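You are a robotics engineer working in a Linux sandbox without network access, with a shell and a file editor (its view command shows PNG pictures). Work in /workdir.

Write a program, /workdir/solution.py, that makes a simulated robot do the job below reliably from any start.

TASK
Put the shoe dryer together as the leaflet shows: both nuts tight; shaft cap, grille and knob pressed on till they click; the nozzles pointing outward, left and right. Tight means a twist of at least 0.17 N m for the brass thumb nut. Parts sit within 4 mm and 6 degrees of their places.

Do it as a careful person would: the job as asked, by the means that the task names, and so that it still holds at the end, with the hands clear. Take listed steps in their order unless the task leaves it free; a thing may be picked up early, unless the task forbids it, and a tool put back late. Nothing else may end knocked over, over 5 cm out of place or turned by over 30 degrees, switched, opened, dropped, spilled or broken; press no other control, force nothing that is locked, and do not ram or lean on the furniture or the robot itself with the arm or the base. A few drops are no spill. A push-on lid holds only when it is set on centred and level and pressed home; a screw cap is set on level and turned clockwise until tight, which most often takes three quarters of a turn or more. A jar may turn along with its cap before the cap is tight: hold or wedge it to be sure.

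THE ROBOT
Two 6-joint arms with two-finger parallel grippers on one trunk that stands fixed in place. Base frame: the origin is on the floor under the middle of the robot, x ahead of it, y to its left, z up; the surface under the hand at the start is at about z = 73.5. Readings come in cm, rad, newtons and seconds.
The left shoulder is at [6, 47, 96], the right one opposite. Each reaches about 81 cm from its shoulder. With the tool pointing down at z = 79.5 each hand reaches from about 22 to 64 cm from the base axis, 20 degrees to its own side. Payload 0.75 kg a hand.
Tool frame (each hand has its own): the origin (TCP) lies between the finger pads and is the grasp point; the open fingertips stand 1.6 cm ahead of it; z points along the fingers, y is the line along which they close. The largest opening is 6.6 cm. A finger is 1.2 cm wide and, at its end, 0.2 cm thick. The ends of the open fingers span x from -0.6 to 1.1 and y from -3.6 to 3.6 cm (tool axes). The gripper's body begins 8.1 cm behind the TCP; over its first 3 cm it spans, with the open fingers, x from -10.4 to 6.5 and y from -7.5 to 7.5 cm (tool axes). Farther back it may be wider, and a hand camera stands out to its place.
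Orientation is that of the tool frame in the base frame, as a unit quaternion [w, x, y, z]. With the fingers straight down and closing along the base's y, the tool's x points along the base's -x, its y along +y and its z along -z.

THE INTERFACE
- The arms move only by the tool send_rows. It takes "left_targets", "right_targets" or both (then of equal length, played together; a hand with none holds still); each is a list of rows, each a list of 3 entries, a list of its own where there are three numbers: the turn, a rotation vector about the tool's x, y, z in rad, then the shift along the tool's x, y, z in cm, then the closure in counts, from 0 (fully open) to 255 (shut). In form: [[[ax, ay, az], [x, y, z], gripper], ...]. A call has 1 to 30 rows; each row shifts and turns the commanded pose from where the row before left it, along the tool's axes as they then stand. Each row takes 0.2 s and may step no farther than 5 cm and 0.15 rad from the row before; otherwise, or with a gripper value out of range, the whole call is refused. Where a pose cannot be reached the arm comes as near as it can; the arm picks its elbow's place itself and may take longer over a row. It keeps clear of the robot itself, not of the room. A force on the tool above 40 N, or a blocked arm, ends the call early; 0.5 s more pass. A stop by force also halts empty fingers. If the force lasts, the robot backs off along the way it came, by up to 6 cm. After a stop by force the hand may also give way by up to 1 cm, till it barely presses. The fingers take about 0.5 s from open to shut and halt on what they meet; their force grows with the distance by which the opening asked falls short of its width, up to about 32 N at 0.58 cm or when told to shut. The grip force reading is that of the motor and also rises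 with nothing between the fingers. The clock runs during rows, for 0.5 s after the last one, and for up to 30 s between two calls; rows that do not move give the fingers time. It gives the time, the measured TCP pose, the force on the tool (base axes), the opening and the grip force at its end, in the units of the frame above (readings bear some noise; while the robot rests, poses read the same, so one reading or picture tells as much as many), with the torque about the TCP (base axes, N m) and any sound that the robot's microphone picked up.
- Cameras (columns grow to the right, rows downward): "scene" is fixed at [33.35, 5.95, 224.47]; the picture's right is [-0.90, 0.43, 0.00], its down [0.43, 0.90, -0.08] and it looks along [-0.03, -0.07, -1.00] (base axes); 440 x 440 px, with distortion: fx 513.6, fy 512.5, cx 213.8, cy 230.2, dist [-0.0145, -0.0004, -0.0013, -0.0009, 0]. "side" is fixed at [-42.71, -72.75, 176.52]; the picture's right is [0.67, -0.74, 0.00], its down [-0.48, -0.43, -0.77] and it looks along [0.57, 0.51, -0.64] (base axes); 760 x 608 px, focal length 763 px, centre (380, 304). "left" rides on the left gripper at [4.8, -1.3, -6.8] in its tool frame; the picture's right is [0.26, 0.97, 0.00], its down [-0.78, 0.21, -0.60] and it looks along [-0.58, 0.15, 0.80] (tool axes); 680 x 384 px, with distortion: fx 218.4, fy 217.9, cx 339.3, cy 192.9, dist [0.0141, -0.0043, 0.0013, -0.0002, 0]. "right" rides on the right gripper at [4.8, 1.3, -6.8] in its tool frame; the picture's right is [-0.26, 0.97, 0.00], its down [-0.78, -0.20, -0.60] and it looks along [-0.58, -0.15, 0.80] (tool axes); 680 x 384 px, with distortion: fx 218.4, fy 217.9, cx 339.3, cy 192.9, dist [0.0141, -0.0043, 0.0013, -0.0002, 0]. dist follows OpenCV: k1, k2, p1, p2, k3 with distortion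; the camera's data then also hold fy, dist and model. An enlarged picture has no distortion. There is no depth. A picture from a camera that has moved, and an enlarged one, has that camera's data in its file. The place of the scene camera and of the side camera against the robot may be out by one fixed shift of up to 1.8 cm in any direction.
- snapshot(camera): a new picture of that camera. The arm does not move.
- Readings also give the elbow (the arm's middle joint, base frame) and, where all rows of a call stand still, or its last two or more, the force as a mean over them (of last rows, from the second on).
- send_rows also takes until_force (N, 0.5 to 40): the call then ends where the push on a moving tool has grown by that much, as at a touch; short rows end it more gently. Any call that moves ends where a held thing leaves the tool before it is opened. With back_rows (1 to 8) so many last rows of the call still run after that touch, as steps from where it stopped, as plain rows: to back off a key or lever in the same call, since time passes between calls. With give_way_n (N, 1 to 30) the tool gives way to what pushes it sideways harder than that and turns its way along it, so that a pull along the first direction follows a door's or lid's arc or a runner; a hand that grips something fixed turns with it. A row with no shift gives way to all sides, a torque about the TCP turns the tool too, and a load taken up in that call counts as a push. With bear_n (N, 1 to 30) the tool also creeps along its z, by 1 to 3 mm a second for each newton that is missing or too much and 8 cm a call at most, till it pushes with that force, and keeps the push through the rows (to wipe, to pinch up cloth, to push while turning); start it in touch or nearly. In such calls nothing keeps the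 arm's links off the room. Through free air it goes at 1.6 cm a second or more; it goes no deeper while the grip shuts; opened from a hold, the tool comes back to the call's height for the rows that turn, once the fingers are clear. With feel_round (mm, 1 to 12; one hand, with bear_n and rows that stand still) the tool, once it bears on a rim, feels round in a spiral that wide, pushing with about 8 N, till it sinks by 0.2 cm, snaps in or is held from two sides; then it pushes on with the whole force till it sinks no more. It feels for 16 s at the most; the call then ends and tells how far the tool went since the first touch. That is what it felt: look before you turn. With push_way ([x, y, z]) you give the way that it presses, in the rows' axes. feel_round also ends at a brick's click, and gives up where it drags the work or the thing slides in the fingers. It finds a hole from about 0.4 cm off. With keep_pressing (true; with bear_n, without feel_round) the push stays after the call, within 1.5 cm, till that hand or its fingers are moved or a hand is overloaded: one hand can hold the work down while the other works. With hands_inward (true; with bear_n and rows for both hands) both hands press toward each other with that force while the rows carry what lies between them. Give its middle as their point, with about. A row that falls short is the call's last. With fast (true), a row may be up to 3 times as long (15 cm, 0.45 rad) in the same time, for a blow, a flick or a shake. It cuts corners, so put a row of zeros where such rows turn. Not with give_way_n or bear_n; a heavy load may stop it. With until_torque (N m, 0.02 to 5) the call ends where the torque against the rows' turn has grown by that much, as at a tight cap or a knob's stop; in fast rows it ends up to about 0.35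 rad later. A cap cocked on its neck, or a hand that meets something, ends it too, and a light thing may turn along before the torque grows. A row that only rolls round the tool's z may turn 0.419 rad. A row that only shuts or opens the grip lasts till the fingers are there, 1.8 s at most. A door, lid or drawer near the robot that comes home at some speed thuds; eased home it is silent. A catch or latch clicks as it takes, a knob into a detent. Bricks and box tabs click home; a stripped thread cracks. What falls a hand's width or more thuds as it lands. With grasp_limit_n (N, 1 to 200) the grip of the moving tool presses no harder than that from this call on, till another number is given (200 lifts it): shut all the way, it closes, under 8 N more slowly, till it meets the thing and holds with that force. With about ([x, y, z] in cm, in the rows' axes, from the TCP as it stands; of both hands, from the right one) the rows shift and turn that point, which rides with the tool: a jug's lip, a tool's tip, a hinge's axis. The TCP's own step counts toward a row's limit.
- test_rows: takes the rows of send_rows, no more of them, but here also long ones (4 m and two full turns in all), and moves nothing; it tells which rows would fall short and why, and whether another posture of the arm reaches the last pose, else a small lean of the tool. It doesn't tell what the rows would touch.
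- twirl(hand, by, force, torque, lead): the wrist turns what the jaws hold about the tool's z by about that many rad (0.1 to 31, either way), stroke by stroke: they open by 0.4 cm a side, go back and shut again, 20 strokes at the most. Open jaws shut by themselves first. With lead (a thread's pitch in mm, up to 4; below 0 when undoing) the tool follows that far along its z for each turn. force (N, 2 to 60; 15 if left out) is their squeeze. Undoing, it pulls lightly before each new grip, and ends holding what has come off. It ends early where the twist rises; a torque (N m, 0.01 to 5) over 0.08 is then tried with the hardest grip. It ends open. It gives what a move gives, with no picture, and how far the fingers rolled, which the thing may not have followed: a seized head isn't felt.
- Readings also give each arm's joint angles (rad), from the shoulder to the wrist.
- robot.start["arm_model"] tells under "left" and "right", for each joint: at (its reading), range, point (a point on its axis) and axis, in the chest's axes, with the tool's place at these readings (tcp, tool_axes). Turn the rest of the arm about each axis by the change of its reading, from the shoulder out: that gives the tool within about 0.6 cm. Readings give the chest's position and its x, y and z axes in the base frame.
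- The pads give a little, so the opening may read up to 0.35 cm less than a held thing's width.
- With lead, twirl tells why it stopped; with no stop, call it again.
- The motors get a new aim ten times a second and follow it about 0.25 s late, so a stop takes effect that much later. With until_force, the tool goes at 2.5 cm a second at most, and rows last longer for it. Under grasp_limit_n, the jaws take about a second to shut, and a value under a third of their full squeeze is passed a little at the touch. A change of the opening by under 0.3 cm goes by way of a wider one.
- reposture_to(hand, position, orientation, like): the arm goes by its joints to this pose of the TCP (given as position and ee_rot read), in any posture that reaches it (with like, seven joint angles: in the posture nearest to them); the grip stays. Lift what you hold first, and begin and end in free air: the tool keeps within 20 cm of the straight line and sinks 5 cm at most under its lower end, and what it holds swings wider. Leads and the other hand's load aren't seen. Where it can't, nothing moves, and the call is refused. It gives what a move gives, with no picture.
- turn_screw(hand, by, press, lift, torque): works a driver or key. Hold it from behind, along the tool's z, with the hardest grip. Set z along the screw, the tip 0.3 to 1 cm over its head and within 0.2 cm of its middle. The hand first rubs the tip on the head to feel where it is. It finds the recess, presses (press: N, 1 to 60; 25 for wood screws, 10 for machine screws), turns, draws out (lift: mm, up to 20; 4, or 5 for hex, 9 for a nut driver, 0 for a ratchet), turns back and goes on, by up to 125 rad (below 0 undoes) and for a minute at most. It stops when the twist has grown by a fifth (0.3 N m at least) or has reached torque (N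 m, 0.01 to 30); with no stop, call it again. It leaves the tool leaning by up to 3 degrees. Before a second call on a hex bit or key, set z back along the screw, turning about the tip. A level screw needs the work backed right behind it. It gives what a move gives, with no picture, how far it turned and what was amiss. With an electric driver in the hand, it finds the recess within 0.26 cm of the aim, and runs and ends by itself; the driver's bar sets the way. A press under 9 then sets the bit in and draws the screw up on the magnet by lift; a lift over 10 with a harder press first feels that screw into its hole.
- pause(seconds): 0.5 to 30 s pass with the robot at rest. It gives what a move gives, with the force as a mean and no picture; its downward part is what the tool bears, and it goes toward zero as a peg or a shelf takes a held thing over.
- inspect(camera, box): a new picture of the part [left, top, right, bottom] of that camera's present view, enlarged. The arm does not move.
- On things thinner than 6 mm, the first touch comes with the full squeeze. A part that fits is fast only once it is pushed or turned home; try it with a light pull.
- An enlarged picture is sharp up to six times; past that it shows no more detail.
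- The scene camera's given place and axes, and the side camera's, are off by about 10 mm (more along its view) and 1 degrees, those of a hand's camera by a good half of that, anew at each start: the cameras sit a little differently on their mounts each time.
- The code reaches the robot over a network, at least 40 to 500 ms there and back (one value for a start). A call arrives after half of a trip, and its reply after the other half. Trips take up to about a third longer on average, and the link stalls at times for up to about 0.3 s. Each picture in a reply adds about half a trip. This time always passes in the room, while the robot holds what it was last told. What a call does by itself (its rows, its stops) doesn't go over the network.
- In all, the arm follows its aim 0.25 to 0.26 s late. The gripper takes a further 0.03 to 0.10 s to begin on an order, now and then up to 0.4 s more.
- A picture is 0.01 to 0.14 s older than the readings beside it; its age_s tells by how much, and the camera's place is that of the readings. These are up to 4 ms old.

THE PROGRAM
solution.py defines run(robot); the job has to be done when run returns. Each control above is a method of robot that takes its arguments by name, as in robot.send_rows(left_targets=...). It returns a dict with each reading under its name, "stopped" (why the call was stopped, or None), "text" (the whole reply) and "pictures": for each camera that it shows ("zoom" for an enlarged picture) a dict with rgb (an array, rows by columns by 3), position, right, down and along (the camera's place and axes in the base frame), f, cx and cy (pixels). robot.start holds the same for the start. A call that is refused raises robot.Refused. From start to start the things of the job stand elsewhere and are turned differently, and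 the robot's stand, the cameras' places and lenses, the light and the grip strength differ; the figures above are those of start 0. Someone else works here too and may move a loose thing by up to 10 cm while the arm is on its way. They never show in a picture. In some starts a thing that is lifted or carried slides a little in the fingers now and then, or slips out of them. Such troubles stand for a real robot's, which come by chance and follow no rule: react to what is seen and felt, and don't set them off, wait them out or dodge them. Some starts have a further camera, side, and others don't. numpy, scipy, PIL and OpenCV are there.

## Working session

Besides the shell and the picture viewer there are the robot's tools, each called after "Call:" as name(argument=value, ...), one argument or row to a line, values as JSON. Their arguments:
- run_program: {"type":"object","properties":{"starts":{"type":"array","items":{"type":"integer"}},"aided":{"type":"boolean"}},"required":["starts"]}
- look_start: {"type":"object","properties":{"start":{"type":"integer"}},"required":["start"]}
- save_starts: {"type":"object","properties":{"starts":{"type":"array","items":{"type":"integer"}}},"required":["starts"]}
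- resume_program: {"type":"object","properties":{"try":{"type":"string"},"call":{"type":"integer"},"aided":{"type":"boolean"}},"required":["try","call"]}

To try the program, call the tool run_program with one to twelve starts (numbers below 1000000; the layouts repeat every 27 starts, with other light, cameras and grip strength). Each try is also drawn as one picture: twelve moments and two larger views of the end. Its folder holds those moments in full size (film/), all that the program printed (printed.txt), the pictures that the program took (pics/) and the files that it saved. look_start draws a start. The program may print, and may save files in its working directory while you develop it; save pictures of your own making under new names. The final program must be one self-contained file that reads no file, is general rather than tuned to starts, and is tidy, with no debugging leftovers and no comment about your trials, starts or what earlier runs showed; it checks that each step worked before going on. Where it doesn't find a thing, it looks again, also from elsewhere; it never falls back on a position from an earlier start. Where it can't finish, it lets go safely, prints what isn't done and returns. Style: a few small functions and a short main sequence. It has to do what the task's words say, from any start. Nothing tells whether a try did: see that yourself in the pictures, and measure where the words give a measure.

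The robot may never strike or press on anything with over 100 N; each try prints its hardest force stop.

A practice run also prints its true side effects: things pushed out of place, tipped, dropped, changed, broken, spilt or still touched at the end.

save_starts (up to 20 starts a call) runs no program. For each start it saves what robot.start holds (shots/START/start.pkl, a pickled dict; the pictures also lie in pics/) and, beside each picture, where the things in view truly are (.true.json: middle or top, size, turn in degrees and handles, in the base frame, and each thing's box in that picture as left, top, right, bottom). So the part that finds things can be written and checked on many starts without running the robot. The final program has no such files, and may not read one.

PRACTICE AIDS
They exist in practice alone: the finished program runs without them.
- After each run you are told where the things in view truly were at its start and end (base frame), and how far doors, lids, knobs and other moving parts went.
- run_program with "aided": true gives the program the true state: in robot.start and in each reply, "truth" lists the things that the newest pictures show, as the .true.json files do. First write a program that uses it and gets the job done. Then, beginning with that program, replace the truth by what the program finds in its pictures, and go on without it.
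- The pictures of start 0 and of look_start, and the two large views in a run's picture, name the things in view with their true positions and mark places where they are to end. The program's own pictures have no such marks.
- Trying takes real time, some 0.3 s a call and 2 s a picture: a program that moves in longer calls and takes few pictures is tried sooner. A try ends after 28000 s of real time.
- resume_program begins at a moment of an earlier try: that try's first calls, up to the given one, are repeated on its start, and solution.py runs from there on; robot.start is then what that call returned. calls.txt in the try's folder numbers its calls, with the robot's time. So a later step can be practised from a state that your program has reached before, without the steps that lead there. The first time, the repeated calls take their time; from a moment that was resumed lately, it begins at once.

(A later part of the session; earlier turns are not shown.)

```bash
cd /workdir && cat src/c_track.py src/d_chain.py
```

```text
# ---------------------------------------------------------------- fitting shapes to pictures

PAD = 48


class Lens:
    """A pinhole camera at a pose."""

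    def __init__(self, picture, camera):
        self.f, self.centre = picture["f"], np.array([picture["cx"], picture["cy"]])
        self.size, self.camera, self.eye = np.array(picture["rgb"].shape[1::-1]), camera, camera[:3, 3]

    def local(self, points):
        return (points - self.camera[:3, 3]) @ self.camera[:3, :3]

    def pixels(self, points):
        p = self.local(points)
        return self.centre + self.f * p[..., :2] / np.maximum(p[..., 2:], 0.1)

    def inside(self, points, margin=3):
        at = self.pixels(points)
        return ((at > margin) & (at < self.size - 1 - margin)).all(-1) & (self.local(points)[..., 2] > 1)

    def on_level(self, pixels, z):
        """Where the rays of these pixels meet the height z."""
        flat_rays = (np.asarray(pixels, float) - self.centre) / self.f
        rays = flat_rays @ self.camera[:3, :2].T + self.camera[:3, 2]
        return self.camera[:3, 3] + rays * (z - self.camera[2, 3]) / np.minimum(rays[..., 2:], -0.05)


class View(Lens):
    """An undistorted picture, its camera's pose and the solids that block it."""

    def __init__(self, picture, camera, blockers=()):
        super().__init__(picture, camera)
        self.rgb, self.blockers, self.maps = np.ascontiguousarray(picture["rgb"]), list(blockers), {}
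        light = cv2.GaussianBlur(np.log(self.rgb.astype(np.float32) + 20), (0, 0), 0.9)
        gx, gy = (cv2.Sobel(light, -1, a, 1 - a, scale=1 / 8) for a in (1, 0))
        mean = np.full((1, 3), 1 / 3)
        self.tensor = cv2.merge([cv2.transform(g, mean) for g in (gx * gx, gx * gy, gy * gy)])
        self.slope = cv2.merge([cv2.transform(g, mean) for g in (gx, gy)])
        self.faint = max(0.018, 3.0 * math.sqrt(np.median(self.tensor[::4, ::4, 0])))

    def free(self, points):
        seen = self.inside(points)
        if seen.any():
            aim = unit(points[seen].mean(0) - self.eye)
            spread = math.acos(min(1, (unit(points[seen] - self.eye) @ aim).min()))
            for hull in self.blockers:
                way = hull.middle - self.eye
                far = math.sqrt(way @ way)
                if far < hull.radius or math.acos(min(1, way @ aim / far)) < spread + math.asin(hull.radius / far):
                    seen[seen] = ~hull.hides(points[seen], self.eye)
        return seen

    def visible(self, shape, T, most=1200):
        """The contour samples of the shape at T (in its own frame) that this view shows."""
        eye = carry(inv(T), self.camera[:3, 3])
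        rows = shape.contours(eye)
        rows = rows[self.free(carry(T, rows[:, :3]))]
        rows = rows[abs((unit(rows[:, :3] - eye) * rows[:, 3:6]).sum(1)) < 0.996]
        rows = rows[np.linspace(0, len(rows) - 1, min(len(rows), most)).astype(int)]
        for hull in shape.hulls:
            rows = rows[~hull.hides(rows[:, :3], eye)]
        return rows

    def project(self, rows, T):
        points = carry(T, rows[:, :3])
        at = self.pixels(points)
        along = unit(self.pixels(points + 0.01 * rows[:, 3:6] @ T[:3, :3].T) - at)
        return points, at, np.c_[-along[:, 1], along[:, 0]]

    def sample(self, image, at):
        at = at.astype(np.float32)
        return cv2.remap(image, at[..., 0], at[..., 1], cv2.INTER_LINEAR)

    def contrast(self, tensor, nx, ny):
        """Edge contrast across the normal (nx, ny), less that along it."""
        across = nx * nx * tensor[..., 0] + 2 * nx * ny * tensor[..., 1] + ny * ny * tensor[..., 2]
        along = tensor[..., 0] + tensor[..., 2] - across
        return np.sqrt(np.maximum(across - 3 * along, 0))

    def nearest_edges(self, at, normals, shades, reach):
        """Per sample: the signed distance to the likeliest edge, and its strength."""
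        steps = np.arange(-reach - 1, reach + 2)
        spots = at[:, None] + steps[:, None] * normals[:, None]
        along = 1.5 * np.c_[normals[:, 1], -normals[:, 0]][:, None]
        tensor = sum(self.sample(self.tensor, spots + k * along) for k in (-1, 0, 1)) / 3
        c = self.contrast(tensor, normals[:, :1], normals[:, 1:])
        left, mid, right = c[:, :-2], c[:, 1:-1], c[:, 2:]
        rise = (self.sample(self.slope, spots[:, 1:-1]) * normals[:, None]).sum(2) * shades[:, None]
        strength = (mid / (mid + 0.5 * self.faint)) ** 2 * ((mid > left) & (mid >= right) & (rise <= 0))
        best = np.arange(len(at)), (strength * np.exp(-(steps[1:-1] / (1.3 * reach)) ** 2)).argmax(1)
        fine = 0.5 * (left - right)[best] / np.minimum((left - 2 * mid + right)[best], -1e-9)
        return steps[1:-1][best[1]] + np.clip(fine, -0.5, 0.5), strength[best]

    def edge_maps(self, cell):
        """Coarse, padded maps of edge strength for eight directions."""
        if cell not in self.maps:
            maps = []
            for a in np.arange(8) * math.pi / 8:
                c = self.contrast(self.tensor, math.cos(a), math.sin(a))
                c = cv2.dilate(c * c / (c * c + 2 * self.faint ** 2), np.ones((cell + 1, cell + 1)))
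                maps.append(np.pad(cv2.GaussianBlur(c[cell // 2::cell, cell // 2::cell], (0, 0), 0.6), PAD))
            self.maps[cell] = maps
        return self.maps[cell]

    def best_shifts(self, shape, T, reach, count, paint=None):
        """Scores and poses, shifted across the view by up to reach cm, where the edges
        match best; with a paint mask, also where the body lies on that paint."""
        rows = self.visible(shape, T, 160)
        if len(rows) < 12:
            return []
        points, at, normals = self.project(rows, T)
        scale = self.f / self.local(points)[:, 2].mean()
        cell = int(np.clip(math.sqrt(reach * scale) / 2, 2, 8))
        n = min(math.ceil(reach * scale / cell), PAD - 2)
        maps, bins = self.edge_maps(cell), direction_bins(normals)
        corners = (at // cell).astype(int) + PAD - n
        score = sum(maps[b][v:v + 2 * n + 1, u:u + 2 * n + 1] for b, (u, v) in zip(bins, corners)) / len(at)
        if paint is not None:
            grid = cell * np.stack(np.meshgrid(*[np.arange(-n, n + 1)] * 2), -1).reshape(-1, 2)
            body = self.sample(paint, self.pixels(carry(T, shape.body))[:, None] + grid)
            score *= body.mean(0).reshape(score.shape) ** 0.5
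        peaks = np.argwhere(score == cv2.dilate(score, np.ones((5, 5))))
        peaks = peaks[np.argsort(-score[tuple(peaks.T)])[:count]]
        middle = points.mean(0)
        aims = middle + (peaks[:, ::-1] - n) @ self.camera[:3, :2].T * cell / scale
        return [(score[tuple(p)], pose(self.eye, between(middle - self.eye, aim - self.eye)) @ pose(-self.eye) @ T)
                for p, aim in zip(peaks, aims)]

    def best_slides(self, shape, T, reach):
        """Scores and poses, slid on the table by up to reach cm and turned, where the edges match best."""
        rows, maps, found = self.visible(shape, T, 120), np.array(self.edge_maps(6)), []
        steps = np.arange(-reach, reach + 0.1, 0.4)
        shifts = np.stack(np.meshgrid(steps, steps, [0]), -1).reshape(-1, 3)
        for yaw in np.arange(-2.5 * reach, 2.5 * reach + 1, 2.5) * DEG if len(rows) > 12 else []:
            S = T @ flat(0, 0, 0, yaw)
            points, _, normals = self.project(rows, S)
            at = np.clip(self.pixels(points + shifts[:, None]) // 6, -1, self.size // 6 + 1).astype(int) + PAD
            score = maps[direction_bins(normals), at[..., 1], at[..., 0]].mean(1)
            found += [(score[k], shifted(S, shifts[k])) for k in np.argsort(-score)[:12]]
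        return found


def direction_bins(normals):
    return np.round(np.arctan2(normals[:, 1], normals[:, 0]) * 8 / math.pi).astype(int) % 8


def distinct(guesses, count):
    """The best of these scored poses, without near repeats."""
    kept = []
    for score, T in sorted(guesses, key=lambda guess: -guess[0]):
        if len(kept) < count and all(norm(T[:3, 3] - S[:3, 3]) > 0.6 or norm(T[:3, :3] - S[:3, :3]) > 0.3 for _, S in kept):
            kept.append((score, T))
    return kept


class Fit:
    """A fitted pose, the share of its edges that were found, and its covariance about the middle."""

    def __init__(self, T, score=0.0, count=0, cover=np.eye(6) * 99, middle=(0, 0, 0)):
        self.T, self.score, self.count, self.cover, self.middle = T, score, count, cover, middle
        self.spread = np.sqrt(np.diag(cover))


def doubt(shift, tilt, axes=np.eye(3)):
    """Information matrix for a pose known to shift (cm) and tilt (degrees) along axes."""
    sigma = np.r_[np.broadcast_to(shift, 3), np.broadcast_to(tilt, 3) * DEG]
    frame = np.kron(np.eye(2), axes)
    return frame @ np.diag(sigma ** -2.0) @ frame.T


def edge_equations(view, rows, T, pivot, reach):
    points, at, normals = view.project(rows, T)
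    miss, strength = view.nearest_edges(at, normals, rows[:, 6], reach)
    p = view.local(points)
    pull = np.c_[normals, -(normals * p[:, :2]).sum(1) / p[:, 2]] * (view.f / p[:, 2:]) @ view.camera[:3, :3].T
    return np.c_[pull, cross(points - pivot, pull)], miss, strength, view.f / p[:, 2]


def refine(shape, views, T, prior, information, reaches=(9, 6, 4, 3, 2, 2)):
    """Move T till the shape's edges lie on those of the views."""
    middle = shape.middle
    for k, reach in enumerate(reaches):
        if k % 2 == 0:
            seen = [(v, rows) for v in views for rows in [v.visible(shape, T)] if len(rows) > 5]
        if not seen:
            return Fit(T)
        pivot = carry(T, middle)
        parts = [edge_equations(v, rows, T, pivot, reach) for v, rows in seen]
        J, miss, strength, scale = (np.concatenate(p) for p in zip(*parts))
        noise = np.hypot(0.6, 0.012 * scale)
        drift, step = offset(T, prior, middle), np.zeros(6)
        for width in (0.6 * reach, 0.35 * reach, 0.2 * reach):
            weight = strength / (1 + ((miss - J @ step) / np.hypot(width, noise)) ** 2) ** 2
            weight *= 0.15 / (noise ** 2 + 0.01 * reach ** 2)
            H = J.T @ (J * weight[:, None]) + information
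            step = np.linalg.solve(H, J.T @ (weight * miss) - information @ drift)
        T = nudged(T, step, pivot)
    score = np.mean(strength * np.exp(-0.5 * ((miss - J @ step) / (1.6 * noise)) ** 2))
    return Fit(T, score, len(miss), inv(H), middle)


def locate(shape, views, prior, information, reach=0.0, tries=3):
    """The best fit within about reach cm of the prior pose."""
    starts = [prior] + ([T for _, T in views[0].best_shifts(shape, prior, reach, tries)] if reach else [])
    fits = [refine(shape, views, T, prior, information) for T in starts]
    most = max(f.count for f in fits)
    return max(fits, key=lambda f: f.score * min(1, f.count / (0.6 * most + 1)))


# ---------------------------------------------------------------- kinematics and calibration

SIDES = ("left", "right")
REACH = 59.9
JOINTS_LOW = np.array([-1.9, -1.2, 0, -2.0, 0.18, -2.85])
JOINTS_HIGH = np.array([1.9, 1.205, 2.85, 2.0, 2.08, 2.85])


def about_y(a):
    c, s = math.cos(a), math.sin(a)
    return np.array([[c, 0, s], [0, 1, 0], [-s, 0, c]])


def about_z(a):
    c, s = math.cos(a), math.sin(a)
    return np.array([[c, -s, 0], [s, c, 0], [0, 0, 1]])


def camera_pose(picture):
    u, _, v = np.linalg.svd(np.c_[picture["right"], picture["down"], picture["along"]])
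    return pose(picture["position"], u @ v)


def read_pose(reply, side):
    w, x, y, z = reply[side + "_ee_rot"]
    return pose(reply[side + "_position"], Rotation.from_quat([x, y, z, w]).as_matrix())


class Chain:
    """One arm's geometry, in the angles swing, shoulder, elbow, roll, pitch and spin."""

    def __init__(self, start, side):
        model = start["arm_model"][side]
        _, shoulder, _, elbow, _, wrist, _ = np.array(model["point"])
        self.shoulder = shoulder + start["chest position"]
        self.upper, self.lower, self.hand = norm(elbow - shoulder), norm(wrist - elbow), norm(model["tcp"] - wrist)
        self.bend = angle_between(UP, elbow - shoulder) - model["at"][1]

    def links(self, q):
        """Elbow, wrist and tool pose."""
        swing = about_z(q[0])
        elbow = self.shoulder + self.upper * (swing @ about_y(q[1] + self.bend))[:, 2]
        forearm = swing @ about_y(q[1] + q[2])
        wrist = elbow + self.lower * forearm[:, 2]
        axes = forearm @ about_z(q[3]) @ about_y(q[4]) @ about_z(q[5])
        return elbow, wrist, pose(wrist + self.hand * axes[:, 2], axes)

    def tool(self, q):
        return self.links(q)[2]

    def levers(self, q, point):
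        """How a point of the tool moves with each joint."""
        return np.array([carry(self.tool(q + d), point) - carry(self.tool(q), point) for d in np.eye(6) * 1e-5]) / 1e-5

    def wrist(self, T):
        """Where the wrist is from the shoulder; like joints, it takes one pose or many."""
        return T[..., :3, 3] - self.hand * T[..., :3, 2] - self.shoulder

    def joints(self, T):
        x, y, z = np.moveaxis(self.wrist(T), -1, 0)
        square = x * x + y * y + z * z - self.upper ** 2 - self.lower ** 2
        knee = np.arccos(np.clip(square / (2 * self.upper * self.lower), -1, 1))
        lift = np.arctan2(self.lower * np.sin(knee), self.upper + self.lower * np.cos(knee))
        swing, upper = np.arctan2(y, x), np.arctan2(np.hypot(x, y), z) - lift
        c, s, down, out = np.cos(swing), np.sin(swing), np.cos(upper + knee), np.sin(upper + knee)
        forearm = np.stack([c * down, s * down, -out, -s, c, 0 * c, c * out, s * out, down], -1)
        M = forearm.reshape(*np.shape(c), 3, 3) @ T[..., :3, :3]
        return np.stack([swing, upper - self.bend, knee + self.bend, np.arctan2(M[..., 1, 2], M[..., 0, 2]),
                         np.arccos(np.clip(M[..., 2, 2], -1, 1)), np.arctan2(M[..., 2, 1], -M[..., 2, 0])], -1)

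    def forearm(self, T):
        """Points along the underside of the forearm."""
        q = self.joints(T)
        swing, drop = q[..., None, 0], q[..., None, 1] + self.bend
        elbow = self.upper * np.stack([np.cos(swing) * np.sin(drop), np.sin(swing) * np.sin(drop), np.cos(drop)], -1)
        return self.shoulder - 4 * UP + elbow + np.linspace(0, 1, 7)[:, None] * (self.wrist(T)[..., None, :] - elbow)

    def strain(self, T):
        """How awkward a pose is for the arm: infinite where it is out of reach."""
        q, far = self.joints(T), norm(self.wrist(T), axis=-1)
        room = np.minimum(q - JOINTS_LOW, JOINTS_HIGH - q).min(-1)
        cost = 0.6 * np.maximum(far - 57, 0) + 0.1 * np.maximum(25 - far, 0)
        cost += 6 * np.maximum(0.3 - room, 0) + 60 * np.maximum(0.05 - room, 0)
        return np.where((room > 0) & (far < REACH), cost, np.inf)


class Calibration:
    """A Kalman filter for the joints' errors, the cameras' mounts and the housing's place."""

    SLOTS = {"left": 0, "right": 15, "scene": 30}

    def __init__(self, start):
        self.chains = {side: Chain(start, side) for side in SIDES}
        self.mounts = {name: camera_pose(picture) for name, picture in start["pictures"].items()}
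        for side in SIDES:
            self.mounts[side] = inv(read_pose(start, side)) @ self.mounts[side]
        self.forget()

    def forget(self):
        arm = np.r_[0.6, 0.6, 0.9, np.array([0.7] * 3 + [1.3, 0.7, 0.7, 3.2, 2.5, 4.5, 0.4, 0.5, 0.4]) * DEG]
        fixed = [1.2] * 3 + [1.2 * DEG] * 3
        self.state, self.cover = np.zeros(39), np.diag(np.r_[arm, arm, fixed, 9, 9, 1] ** 2)
        self.cover[[6, 9, 21, 24], [9, 6, 24, 21]] = -0.7 * arm[6] * arm[9]
        self.settled = False

    def errors(self, side, q, state=None):
        """How far the joints truly lie from their readings: zero errors and sag."""
        x = (self.state if state is None else state)[self.SLOTS[side] + 6:]
        pitch = q[1] + q[2]
        sag = (0, x[6] * math.sin(q[1] + 0.2), x[7] * math.sin(pitch), 0, x[8] * math.sin(pitch + q[4]), 0)
        return x[:6] + sag

    def mount(self, name, state=None):
        x = (self.state if state is None else state)[self.SLOTS[name]:]
        return self.mounts[name] @ pose(x[:3], turn(x[3:6]))

    def camera(self, name, q=None, state=None):
        if name not in SIDES:
            return self.mount(name, state)
        return self.chains[name].tool(q + self.errors(name, q, state)) @ self.mount(name, state)

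    def housing(self, state=None):
        x, y, yaw = (self.state if state is None else state)[-3:]
        return flat(x, y, TABLE + FEET, yaw)

    def doubt_housing(self, shift, yaw, T=None):
        if T is not None:
            self.state[-3:] = *T[:2, 3], yaw_of(T)
        self.cover[-3:, -3:] += np.diag([shift ** 2, shift ** 2, yaw ** 2])

    def update(self, miss, cover, most=np.inf):
        """Take in a measurement whose miss(state) should be zero, unless it is too unlikely."""
        x = self.state.copy()
        for _ in range(2):
            here = miss(x)
            J = np.array([miss(x + d) - here for d in np.eye(len(x)) * 1e-5]).T / 1e-5
            news, spread = J @ (x - self.state) - here, J @ self.cover @ J.T + cover
            surprise = math.sqrt(news @ np.linalg.solve(spread, news))
            gain = self.cover @ J.T @ inv(spread + cover * max(0, surprise - 3.5) ** 2)
            x = self.state + gain @ news
        if surprise < most:
            self.state, self.cover = x, self.cover - gain @ J @ self.cover
        return surprise < most

    def see_housing(self, name, q, view, fit):
        """Take in a sighting of the housing; once all is settled, one that does not fit means that it has slid."""
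        def miss(x):
            return offset(self.camera(name, q, x) @ inv(view.camera) @ fit.T, self.housing(x), fit.middle)

        cover = 4 * fit.cover + inv(doubt(0.04, 0.12))
        if not self.update(miss, cover, 4 if self.settled else np.inf):
            self.doubt_housing(1.0, 3 * DEG)
            self.update(miss, cover)

    def see_fingers(self, side, view, fit):
        seen = inv(view.camera) @ fit.T
        self.update(lambda x: offset(self.mount(side, x) @ seen, np.eye(4), fit.middle),
                    4 * fit.cover + inv(doubt(0.02, 0.15)))
```

```bash
cd /workdir && cat src/e_arm.py src/f_find.py
```

```text
# ---------------------------------------------------------------- moving and looking

OPEN = 6.6
STIFFNESS = np.array([300, 320, 170, 65, 65, 65]) * 100
STRIDE = np.array([3.5, 3.5, 4, 4, 4, 5.5]) * DEG


class Trouble(Exception):
    """A step that did not work out; lost is a thing whose place is no longer known."""

    def __init__(self, text, lost=None):
        super().__init__(text)
        self.lost = lost


def closure_for(width):
    return round(255 * float(np.clip(1 - width / OPEN, 0, 1)))


def steps_between(a, b, size):
    count = max(1, math.ceil(np.max(np.abs(b - a) / size)))
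    return [a + (b - a) * k / count for k in range(1, count + 1)]


def line(start, end, spacing):
    step = offset(end, start)
    count = max(1, math.ceil(norm(step[:3]) / spacing), math.ceil(norm(step[3:]) / 0.14))
    return [nudged(start, step * k / count, start[:3, 3]) for k in range(1, count + 1)]


def zoom_box(view, middle, radius):
    """The part of a view that holds a ball, or None where enlarging gains little."""
    half = max(radius * view.f / max(view.local(middle)[2], 1), view.size[1] / 12) * view.size / view.size[1]
    if half[1] > 0.4 * view.size[1]:
        return None
    at = np.clip(view.pixels(middle), half, view.size - 1 - half)
    return [int(v) for v in np.round(np.r_[at - half, at + half])]


class Arm:
    """One arm. Poses given to it and by it are true ones; joint angles are as read."""

    def __init__(self, robot, side, calibration):
        self.robot, self.side, self.calibration = robot, side, calibration
        self.chain, self.lens = calibration.chains[side], robot.start["pictures"][side]
        self.lag, self.stiction = np.zeros(6), np.array([0.13, 1.2, 0.3, 0.15, 0.22, 0.15]) * DEG
        self.closure, self.load, self.held, self.match, self.snapped = 0, None, None, 0.0, False
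        self.note(robot.start)

    def note(self, reply):
        self.reply = reply
        self.q = self.chain.joints(read_pose(reply, self.side))
        self.width = reply[self.side + "_grip_width"]
        self.force = np.array(reply[self.side + "_contact_force"])
        self.twist = -np.dot(reply[self.side + "_moment"], self.chain.tool(self.q)[:3, 2])
        for sound in re.findall("snap|click|pop", " ".join(re.findall("heard:.*", reply["text"]))):
            self.snapped = sound != "pop"
        if self.load:
            self.load.T = self.tool() @ self.held

    def tool(self, q=None):
        q = self.q if q is None else q
        return self.chain.tool(q + self.calibration.errors(self.side, q))

    def joints_for(self, T):
        q = self.chain.joints(T)
        return q - self.calibration.errors(self.side, q - self.calibration.errors(self.side, q))

    def send(self, aims, **options):
        """Send the commanded poses that follow the present one as rows."""
        rows, last = [], self.chain.tool(self.q + self.lag)
        for aim in aims:
            for T in line(last, aim, 4.5):
                step, last = inv(last) @ T, T
                rows.append([turn_of(step[:3, :3]).tolist(), step[:3, 3].tolist(), self.closure])
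        for k in range(0, len(rows), 30):
            if self.play_rows(rows[k:k + 30], **options):
                break
        return self.reply["stopped"]

    def play_rows(self, rows, **options):
        self.note(self.robot.send_rows(**{self.side + "_targets": rows}, **options))
        if self.load and self.width < 0.7 * GRIPS[self.load.kind].width - 0.4:
            thing, self.load, self.lag = self.load, None, np.zeros(6)
            raise Trouble(f"the {thing.kind} is not in the fingers", thing)
        return self.reply["stopped"]

    def play(self, q):
        """How far each joint's aim has to lead before friction lets it follow."""
        lever = norm(self.chain.links(q)[1][:2] - self.chain.shoulder[:2])
        return self.stiction * (1, 0.23 + 0.0154 * lever, 1, 1, 1, 1)

    def follow(self, path, **options):
        """Go through these joint angles, leading each joint by its play."""
        lag, last, run, aims = self.lag, self.q, np.zeros(6), [self.chain.tool(self.q + self.lag)]
        for q in path:
            run, play = np.where(run * (q - last) >= 0, run, 0) + q - last, self.play(q)
            lag = lag.clip(-play, play)
            lag = lag + (np.sign(run) * play - lag) * np.clip(abs(run) / (0.12 * DEG) - 0.3, 0, 1)
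            aims.append(self.chain.tool(q + lag))
            last = q
        stopped = self.send(aims[1:], **options)
        if stopped and "row's line" not in self.reply["text"]:
            self.lag = np.zeros(6)
        elif stopped:
            way = unit(aims[-1][:3, 3] - aims[-2][:3, 3])
            here = self.chain.tool(self.q)[:3, 3]
            aim = min(aims[1:], key=lambda T: norm(T[:3, 3] - here))
            self.lag = self.chain.joints(shifted(aim, way * (way @ (here - aim[:3, 3])))) - self.q
        else:
            reversed_ = (abs(run) > 1.5 * DEG) & (self.lag * np.sign(run) < -0.6 * play)
            self.stiction += 0.15 * reversed_ * np.clip((last - self.q) * np.sign(run), -self.stiction, 0.5 * DEG)
            self.lag = np.where(abs(run) > DEG, lag, np.clip(last + lag - self.q, -play, play))
        return stopped

    def lead(self, change):
        """Change the joints' aims by this much."""
        aim = self.q + self.lag + change
        self.lag = np.zeros(6) if self.send([self.chain.tool(aim)]) else aim - self.q

    def nudge(self, step, pivot):
        self.lead(self.joints_for(nudged(self.tool(), step, pivot)) - self.joints_for(self.tool()))

    def bear(self, force, point):
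        """One step toward bearing on a point of the tool with this force and no other."""
        self.lead(0.7 * self.chain.levers(self.q, point) @ (self.force - force) / STIFFNESS)

    def relax(self):
        self.lead(-self.lag)

    def glide(self, T, spacing=2.0, **options):
        return self.follow([self.joints_for(P) for P in line(self.tool(), T, spacing)], **options)

    def swing(self, T):
        return self.follow(steps_between(self.q, self.joints_for(T), STRIDE))

    def pivoted(self, q, point, place):
        """These joint angles, with the wrist bent to bring a point of the tool over a place."""
        levers = self.chain.levers(q, point)[3:5, :2]
        return q + np.r_[0, 0, 0, np.linalg.solve(levers.T, (place - carry(self.tool(q), point))[:2]), 0]

    def sweep(self, spin, point, place, **options):
        """Turn the last joint to this angle while the wrist keeps a point of the tool over a place."""
        path = steps_between(self.q, np.r_[self.q[:5], spin], 0.131)
        return self.follow([self.pivoted(q, point, place) for q in path], **options)

    def ease(self, T, force):
        """Go straight to T unless something holds the tool back; tell how far is left."""
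        for _ in range(4):
            before = norm((T - self.tool())[:3, 3])
            stopped = self.glide(T, 0.5, until_force=force)
            left = norm((T - self.tool())[:3, 3])
            print("   ease", round(before, 2), "left", round(left, 2), self.force, str(stopped)[:40])  #dbg
            if left < 0.2 or stopped and before - left < 0.25:
                break
        return left

    def grip(self, width):
        self.closure = closure_for(width)
        self.play_rows([[[0, 0, 0], [0, 0, 0], self.closure]] * 2)

    def hulls(self, q):
        """Solids that stand for the hand and the arm."""
        elbow, wrist, tool = self.chain.links(q)
        hulls = [hull.moved(tool) for hull in finger_hulls(self.width, 0.5) + PALM_HULLS]
        for a, b in ((self.chain.shoulder, elbow), (elbow, wrist)):
            hulls += rod(5, -4, norm(b - a) + 4).moved(pose(a, between(UP, b - a))).hulls
        return hulls

    def camera(self):
        return self.calibration.camera(self.side, self.q)

    def look(self, middle=None, radius=None, kind=View):
        """The hand camera's whole view, or the enlarged part round a ball."""
        height, width = self.lens["rgb"].shape[:2]
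        box = None if middle is None else zoom_box(Lens(self.lens, self.camera()), middle, radius)
        picture = self.robot.inspect(camera=self.side, box=box or [0, 0, width, height])["pictures"]["zoom"]
        fingers = finger_hulls(self.width + 0.3 * bool(self.load), 0.1)
        return kind(picture, self.camera(), [hull.moved(self.tool()) for hull in fingers])

    def find_fingers(self):
        """Measure how the camera sits on the hand."""
        for radius, reach, depths in ((99, 1.5, np.arange(-5, 6) * 0.5), (3.5, 0.2, [0])):
            shape, tool = finger_edges(self.width), self.tool()
            view = self.look(carry(tool, (0, 0, 1)), radius)
            view.blockers = []
            fits = [locate(shape, [view], shifted(tool, d * view.camera[:3, 2]), doubt(0.6, 0.8), reach) for d in depths]
            fit = refine(shape, [view], max(fits, key=lambda f: f.score).T, tool, doubt(0.6, 0.8))
            print(self.side, "fingers", round(fit.score, 2), offset(fit.T, tool, (0, 0, 1.6))[:3])  #dbg
            if fit.score < 0.66:
                return False
            self.calibration.see_fingers(self.side, view, fit)
        return True


# ---------------------------------------------------------------- finding things

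TINTS = {  # hue, saturation and brightness, measured against the table's wood
    "orange": ((-74, -48), (0.65, 9), (-9, 9)),
    "yellow": ((-100, -73), (0.52, 9), (-9, 9)),
    "red": ((-46, -15), (0.42, 9), (-9, 9)),
    "green": ((-195, -150), (0.1, 9), (-9, 9)),
    "blue": ((-250, -210), (0.15, 9), (-9, 9)),
    "white": ((-270, 90), (0, 0.24), (0.15, 9)),
    "glare": ((-270, 90), (0, 0.6), (0.45, 9)),
    "grey": ((-270, 90), (0, 0.2), (-9, 0.2)),
    "black": ((-270, 90), (0, 0.45), (-9, -0.75)),
    "beech": ((-75, -50), (0.375, 0.62), (-0.15, 9)),
}

Kind = collections.namedtuple("Kind", "count tints yaws foot least")
KINDS = {
    "housing": Kind(1, "grey black", range(0, 180, 6), FEET, 0.22),
    "lid": Kind(1, "white", range(0, 180, 6), 0, 0.17),
    "long tube": Kind(2, "grey black", [0], 0, 0.33),
    "nozzle": Kind(4, "orange", range(0, 360, 24), 0, 0.2),
    "short tube": Kind(2, "grey black", [0], 0, 0.38),
    "filter": Kind(2, "blue white", range(0, 180, 15), 0.6, 0.42),
    "pot": Kind(2, "green white", [0], 0, 0.27),
    "fan": Kind(1, "yellow", [0], 0, 0.35),
    "grille": Kind(1, "grey black", [0], 0, 0.38),
    "nut": Kind(2, "yellow white glare", [0], 0, 0.4),
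    "knob": Kind(1, "white", [0], 0, 0.3),
    "cap": Kind(1, "red", [0], 0, 0.42),
    "rack": Kind(1, "beech", range(0, 180, 6), 0, 0.17),
}
FALLEN = {  # which of its own directions points down when a thing does not stand
    "nozzle": [(0.05, 0.977, 0.207), (0.05, -0.977, 0.207), (-0.4, 0, 0.92)],
    "long tube": [(1, 0, 0)], "short tube": [(1, 0, 0)], "pot": [(1, 0, 0)],
}
BENCH = (17.5, 81), (-72, 66)


def table_grid(spacing, x=BENCH[0], y=BENCH[1], z=TABLE):
    return np.stack(np.meshgrid(np.arange(*x, spacing), np.arange(*y, spacing), [z], indexing="ij"), -1)[:, :, 0]


class Survey(View):
    """A wide view that is searched by colour and shape."""

    def __init__(self, picture, camera, blockers=()):
        super().__init__(picture, camera, blockers)
        self.open = np.ones(self.rgb.shape[:2], np.uint8)
        self.backdrop = np.zeros(self.open.shape, bool)
        self.claim(self.blockers)
        light = np.log(cv2.GaussianBlur(self.rgb.astype(np.float32), (0, 0), 0.8) + 8)
        grid = table_grid(1.5, (26, 66)).reshape(-1, 3)
        seen = self.sample(light, self.pixels(grid[self.free(grid)])[None])[0]
        warmth = seen[:, 0] - seen[:, 2]
        red, green, blue = cv2.split(light - np.median(seen[warmth >= np.quantile(warmth, 0.35)], 0).astype(np.float32))
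        a, b = red - green + 0.17, blue - (red + green) / 2 - 0.3
        self.strange = np.hypot(a - 0.17, b + 0.3)
        colour = cv2.merge([(np.degrees(np.arctan2(b, a)) + 270) % 360 - 270, np.hypot(a, b), (red + green + blue) / 3])
        self.masks = {name: cv2.inRange(colour, *zip(*ranges)) // 255 for name, ranges in TINTS.items()}
        self.edge, self.level, self.ghosts = BENCH[0][0], 0.0, []

    def claim(self, hulls):
        """Keep later searches off these solids."""
        for hull in hulls:
            if self.local(hull.corners)[:, 2].min() > 0.5:
                cv2.fillConvexPoly(self.open, cv2.convexHull(self.pixels(hull.corners).round().astype(np.int32)), 0)

    def paint(self, tints):
        mask = functools.reduce(cv2.max, [self.masks[name] for name in tints.split()])
        return (mask * self.open * ~self.backdrop).astype(np.float32)

    def from_above(self, image, grid):
        return self.sample(image, self.pixels(grid)) * self.inside(grid)

    def table_edge(self):
        """How near to the robot the table's wood comes."""
        grid = table_grid(0.5, (15, 40), (-50, 50))
        strange = np.quantile(self.sample(self.strange, self.pixels(grid)), 0.3, axis=1)
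        return grid[np.argmax(strange < 0.06), 0, 0]

    def claim_backdrop(self):
        """Keep later searches off the wall, the leaflet and other broad things."""
        scale = self.f / (self.eye[2] - TABLE)
        other = cv2.morphologyEx((self.strange > 0.15).astype(np.uint8), cv2.MORPH_OPEN, np.ones((3, 3)))
        other = cv2.morphologyEx(other, cv2.MORPH_CLOSE, np.ones((round(scale),) * 2)) * self.open
        core = cv2.distanceTransform(other, cv2.DIST_L2, 3) > 4.5 * scale
        self.backdrop = (cv2.distanceTransform((~core).astype(np.uint8), cv2.DIST_L2, 3) < 7 * scale) & (other > 0)

    def blobs(self, paint, radius, z, near, count):
        """Places at the height z where patches of paint of about this radius lie."""
        grid = table_grid(0.4, z=z)
        top = self.from_above(paint, grid) * (grid[..., 0] > self.edge - 1)
        size = radius / 0.4
        blob = cv2.GaussianBlur(top, (0, 0), 0.45 * size) - 0.9 * cv2.GaussianBlur(top, (0, 0), 1.1 * size)
        blob *= np.interp(abs(grid[..., 1]), (46, 54), (1, 0.6 if radius < 1.3 else 0.9))
        if near is not None:
            blob *= norm(grid[..., :2] - near[0][:2], axis=2) < near[1]
        least = max(0.03, 0.2 * blob.max())
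        while count and blob.max() > least:
            row, column = np.unravel_index(blob.argmax(), blob.shape)
            cv2.circle(blob, (int(column), int(row)), int(5 + 0.6 * size), 0, -1)
            count -= 1
            yield grid[row, column]

    def search(self, kind, downs, near):
        """Likely fits of this kind of thing, resting in these ways; near is a place and a distance."""
        shape, paint, guesses = SHAPES[kind], self.paint(KINDS[kind].tints), []
        girth = np.ptp(shape.corners, axis=0).prod() ** (1 / 3) / 2 * (1.5 if shape.radius > 10 else 1)
        spare = 2 if shape.radius > 10 else 7 if shape.radius > 3 else 14
        for down in downs:
            rest = resting(kind, pose(axes=between(np.array(down), -UP)), self.level or None)
            middle = carry(rest, shape.middle)
            for place in self.blobs(paint, girth, middle[2], near, 3 * KINDS[kind].count + spare):
                found = []
                for yaw in KINDS[kind].yaws if down[2] == -1 else range(0, 360, 24):
                    T = flat(*place, yaw * DEG) @ pose(-middle) @ rest
                    found += [(score, self.grounded(kind, S, T)) for score, S
                              in self.best_shifts(shape, T, 1.5 + 0.45 * shape.radius, 2, paint)]
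                guesses += distinct(found, 3)
        guesses = distinct(guesses, 5 * KINDS[kind].count + spare - 2)
        slips = (0, -7.1, 7.1) if kind == "rack" else [0]
        fits = [refine(shape, [self], T, T, self.unsure(kind, T)) for _, S in guesses for x in slips for T in [S @ flat(x, 0, 0)]]
        return [self.facing(kind, fit) for fit in fits] if kind in ("housing", "lid") else fits

    def unsure(self, kind, T):
        if self.level:
            return doubt((3, 3, 1), (10, 10, 30))
        if kind == "nozzle":
            return doubt((3, 3, 0.3), (3, 3, 30) if T[2, 2] > 0.99 else (8, 8, 30))
        return doubt((3, 3, 0.02), (0.05, 0.05, 10))

    def facing(self, kind, fit):
        """Of a fit and its half turn, the one on which the timer's side is right."""
        ways = [fit.T, fit.T @ flat(0, 0, 0, math.pi)]
        T = max(ways, key=lambda T: refine(MARKS[kind], [self], T, T, doubt(0.05, 0.1), (3, 2)).score)
        return refine(SHAPES[kind], [self], T, T, self.unsure(kind, T), (3, 2))

    def grounded(self, kind, seen, rest):
        """The attitude rest, moved level to where the pose seen lies in the picture."""
        middle = carry(rest, SHAPES[kind].middle)
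        return shifted(rest, self.on_level(self.pixels(carry(seen, SHAPES[kind].middle)), middle[2]) - middle)

    def merit(self, kind, fit, paint):
        share = self.sample(paint, self.pixels(carry(fit.T, SHAPES[kind].body))[None]).mean()
        if kind == "rack":
            share = 0.5 + 0.2 * share
        elif kind in ("nut", "knob"):
            hole = refine(MARKS["nut"], [self], fit.T, fit.T, doubt(0.08, 0.1), (3, 2)).score
            share = min(share, 0.35 + 0.6 * (hole if kind == "nut" else 1 - hole))
        belied = sum(ghost.kind == kind and norm(ghost.T[:3, 3] - fit.T[:3, 3]) < 1.5 for ghost in self.ghosts)
        return fit.score * min(1, share / 0.7) * 0.75 ** belied

    def take(self, kind, count, near=None):
        """Up to count poses of this kind of thing, standing or else fallen; they are claimed."""
        if kind == "nozzle":
            return self.choose(kind, count, self.search(kind, [-UP] + FALLEN[kind], near))
        found = self.choose(kind, count, self.search(kind, [-UP], near))
        if len(found) < count and kind in FALLEN:
            found += self.choose(kind, count - len(found), self.search(kind, FALLEN[kind], near))
        return found

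    def choose(self, kind, count, fits):
        found = []
        while fits and len(found) < count:
            paint = self.paint(KINDS[kind].tints)
            merits = [self.merit(kind, fit, paint) * (1 - 0.002 * abs(fit.T[1, 3])) for fit in fits]
            if max(merits) < KINDS[kind].least:
                break
            found.append(fits[np.argmax(merits)].T)
            print("  found", kind, round(max(merits), 2), found[-1][:3, 3], round(found[-1][2, 2], 2))  #dbg
            hulls = [hull.moved(found[-1]) for hull in SHAPES[kind].hulls]
            self.claim(hulls)
            self.blockers += hulls
        return found

    def clutter(self, grid):
        """Over a grid on the table: guessed heights of what is not known, and where the wood is bare."""
        cell = grid[1, 0, 0] - grid[0, 0, 0]
        seen = cv2.erode(self.from_above(self.open, grid), np.ones((round(1.4 / cell),) * 2))
        seen &= grid[..., 0] > self.edge + 1
        other = (self.from_above(self.strange, grid) > 0.13) * seen
        other = cv2.morphologyEx(other, cv2.MORPH_OPEN, np.ones((round(0.8 / cell),) * 2))
        depth = cell * cv2.distanceTransform(cv2.morphologyEx(other, cv2.MORPH_CLOSE, np.ones((7, 7))), cv2.DIST_L2, 3)
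        broad = self.from_above(self.backdrop.astype(np.uint8), grid) * seen
        heights = np.where(broad, 4 * cv2.dilate(depth, np.ones((round(4 / cell),) * 2)), 4 * depth).clip(0, 32)
        return (TABLE - 0.1 + heights).astype(np.float32), self.inside(grid) & (grid[..., 0] > self.edge + 1)


def resting(kind, T, foot=None):
    """T, raised or lowered till the thing stands on the table."""
    foot = -0.2 if kind == "nozzle" and T[2, 2] < 0.5 else KINDS[kind].foot if foot is None else foot
    return shifted(T, UP * (TABLE + foot - carry(T, SHAPES[kind].corners)[:, 2].min()))
```

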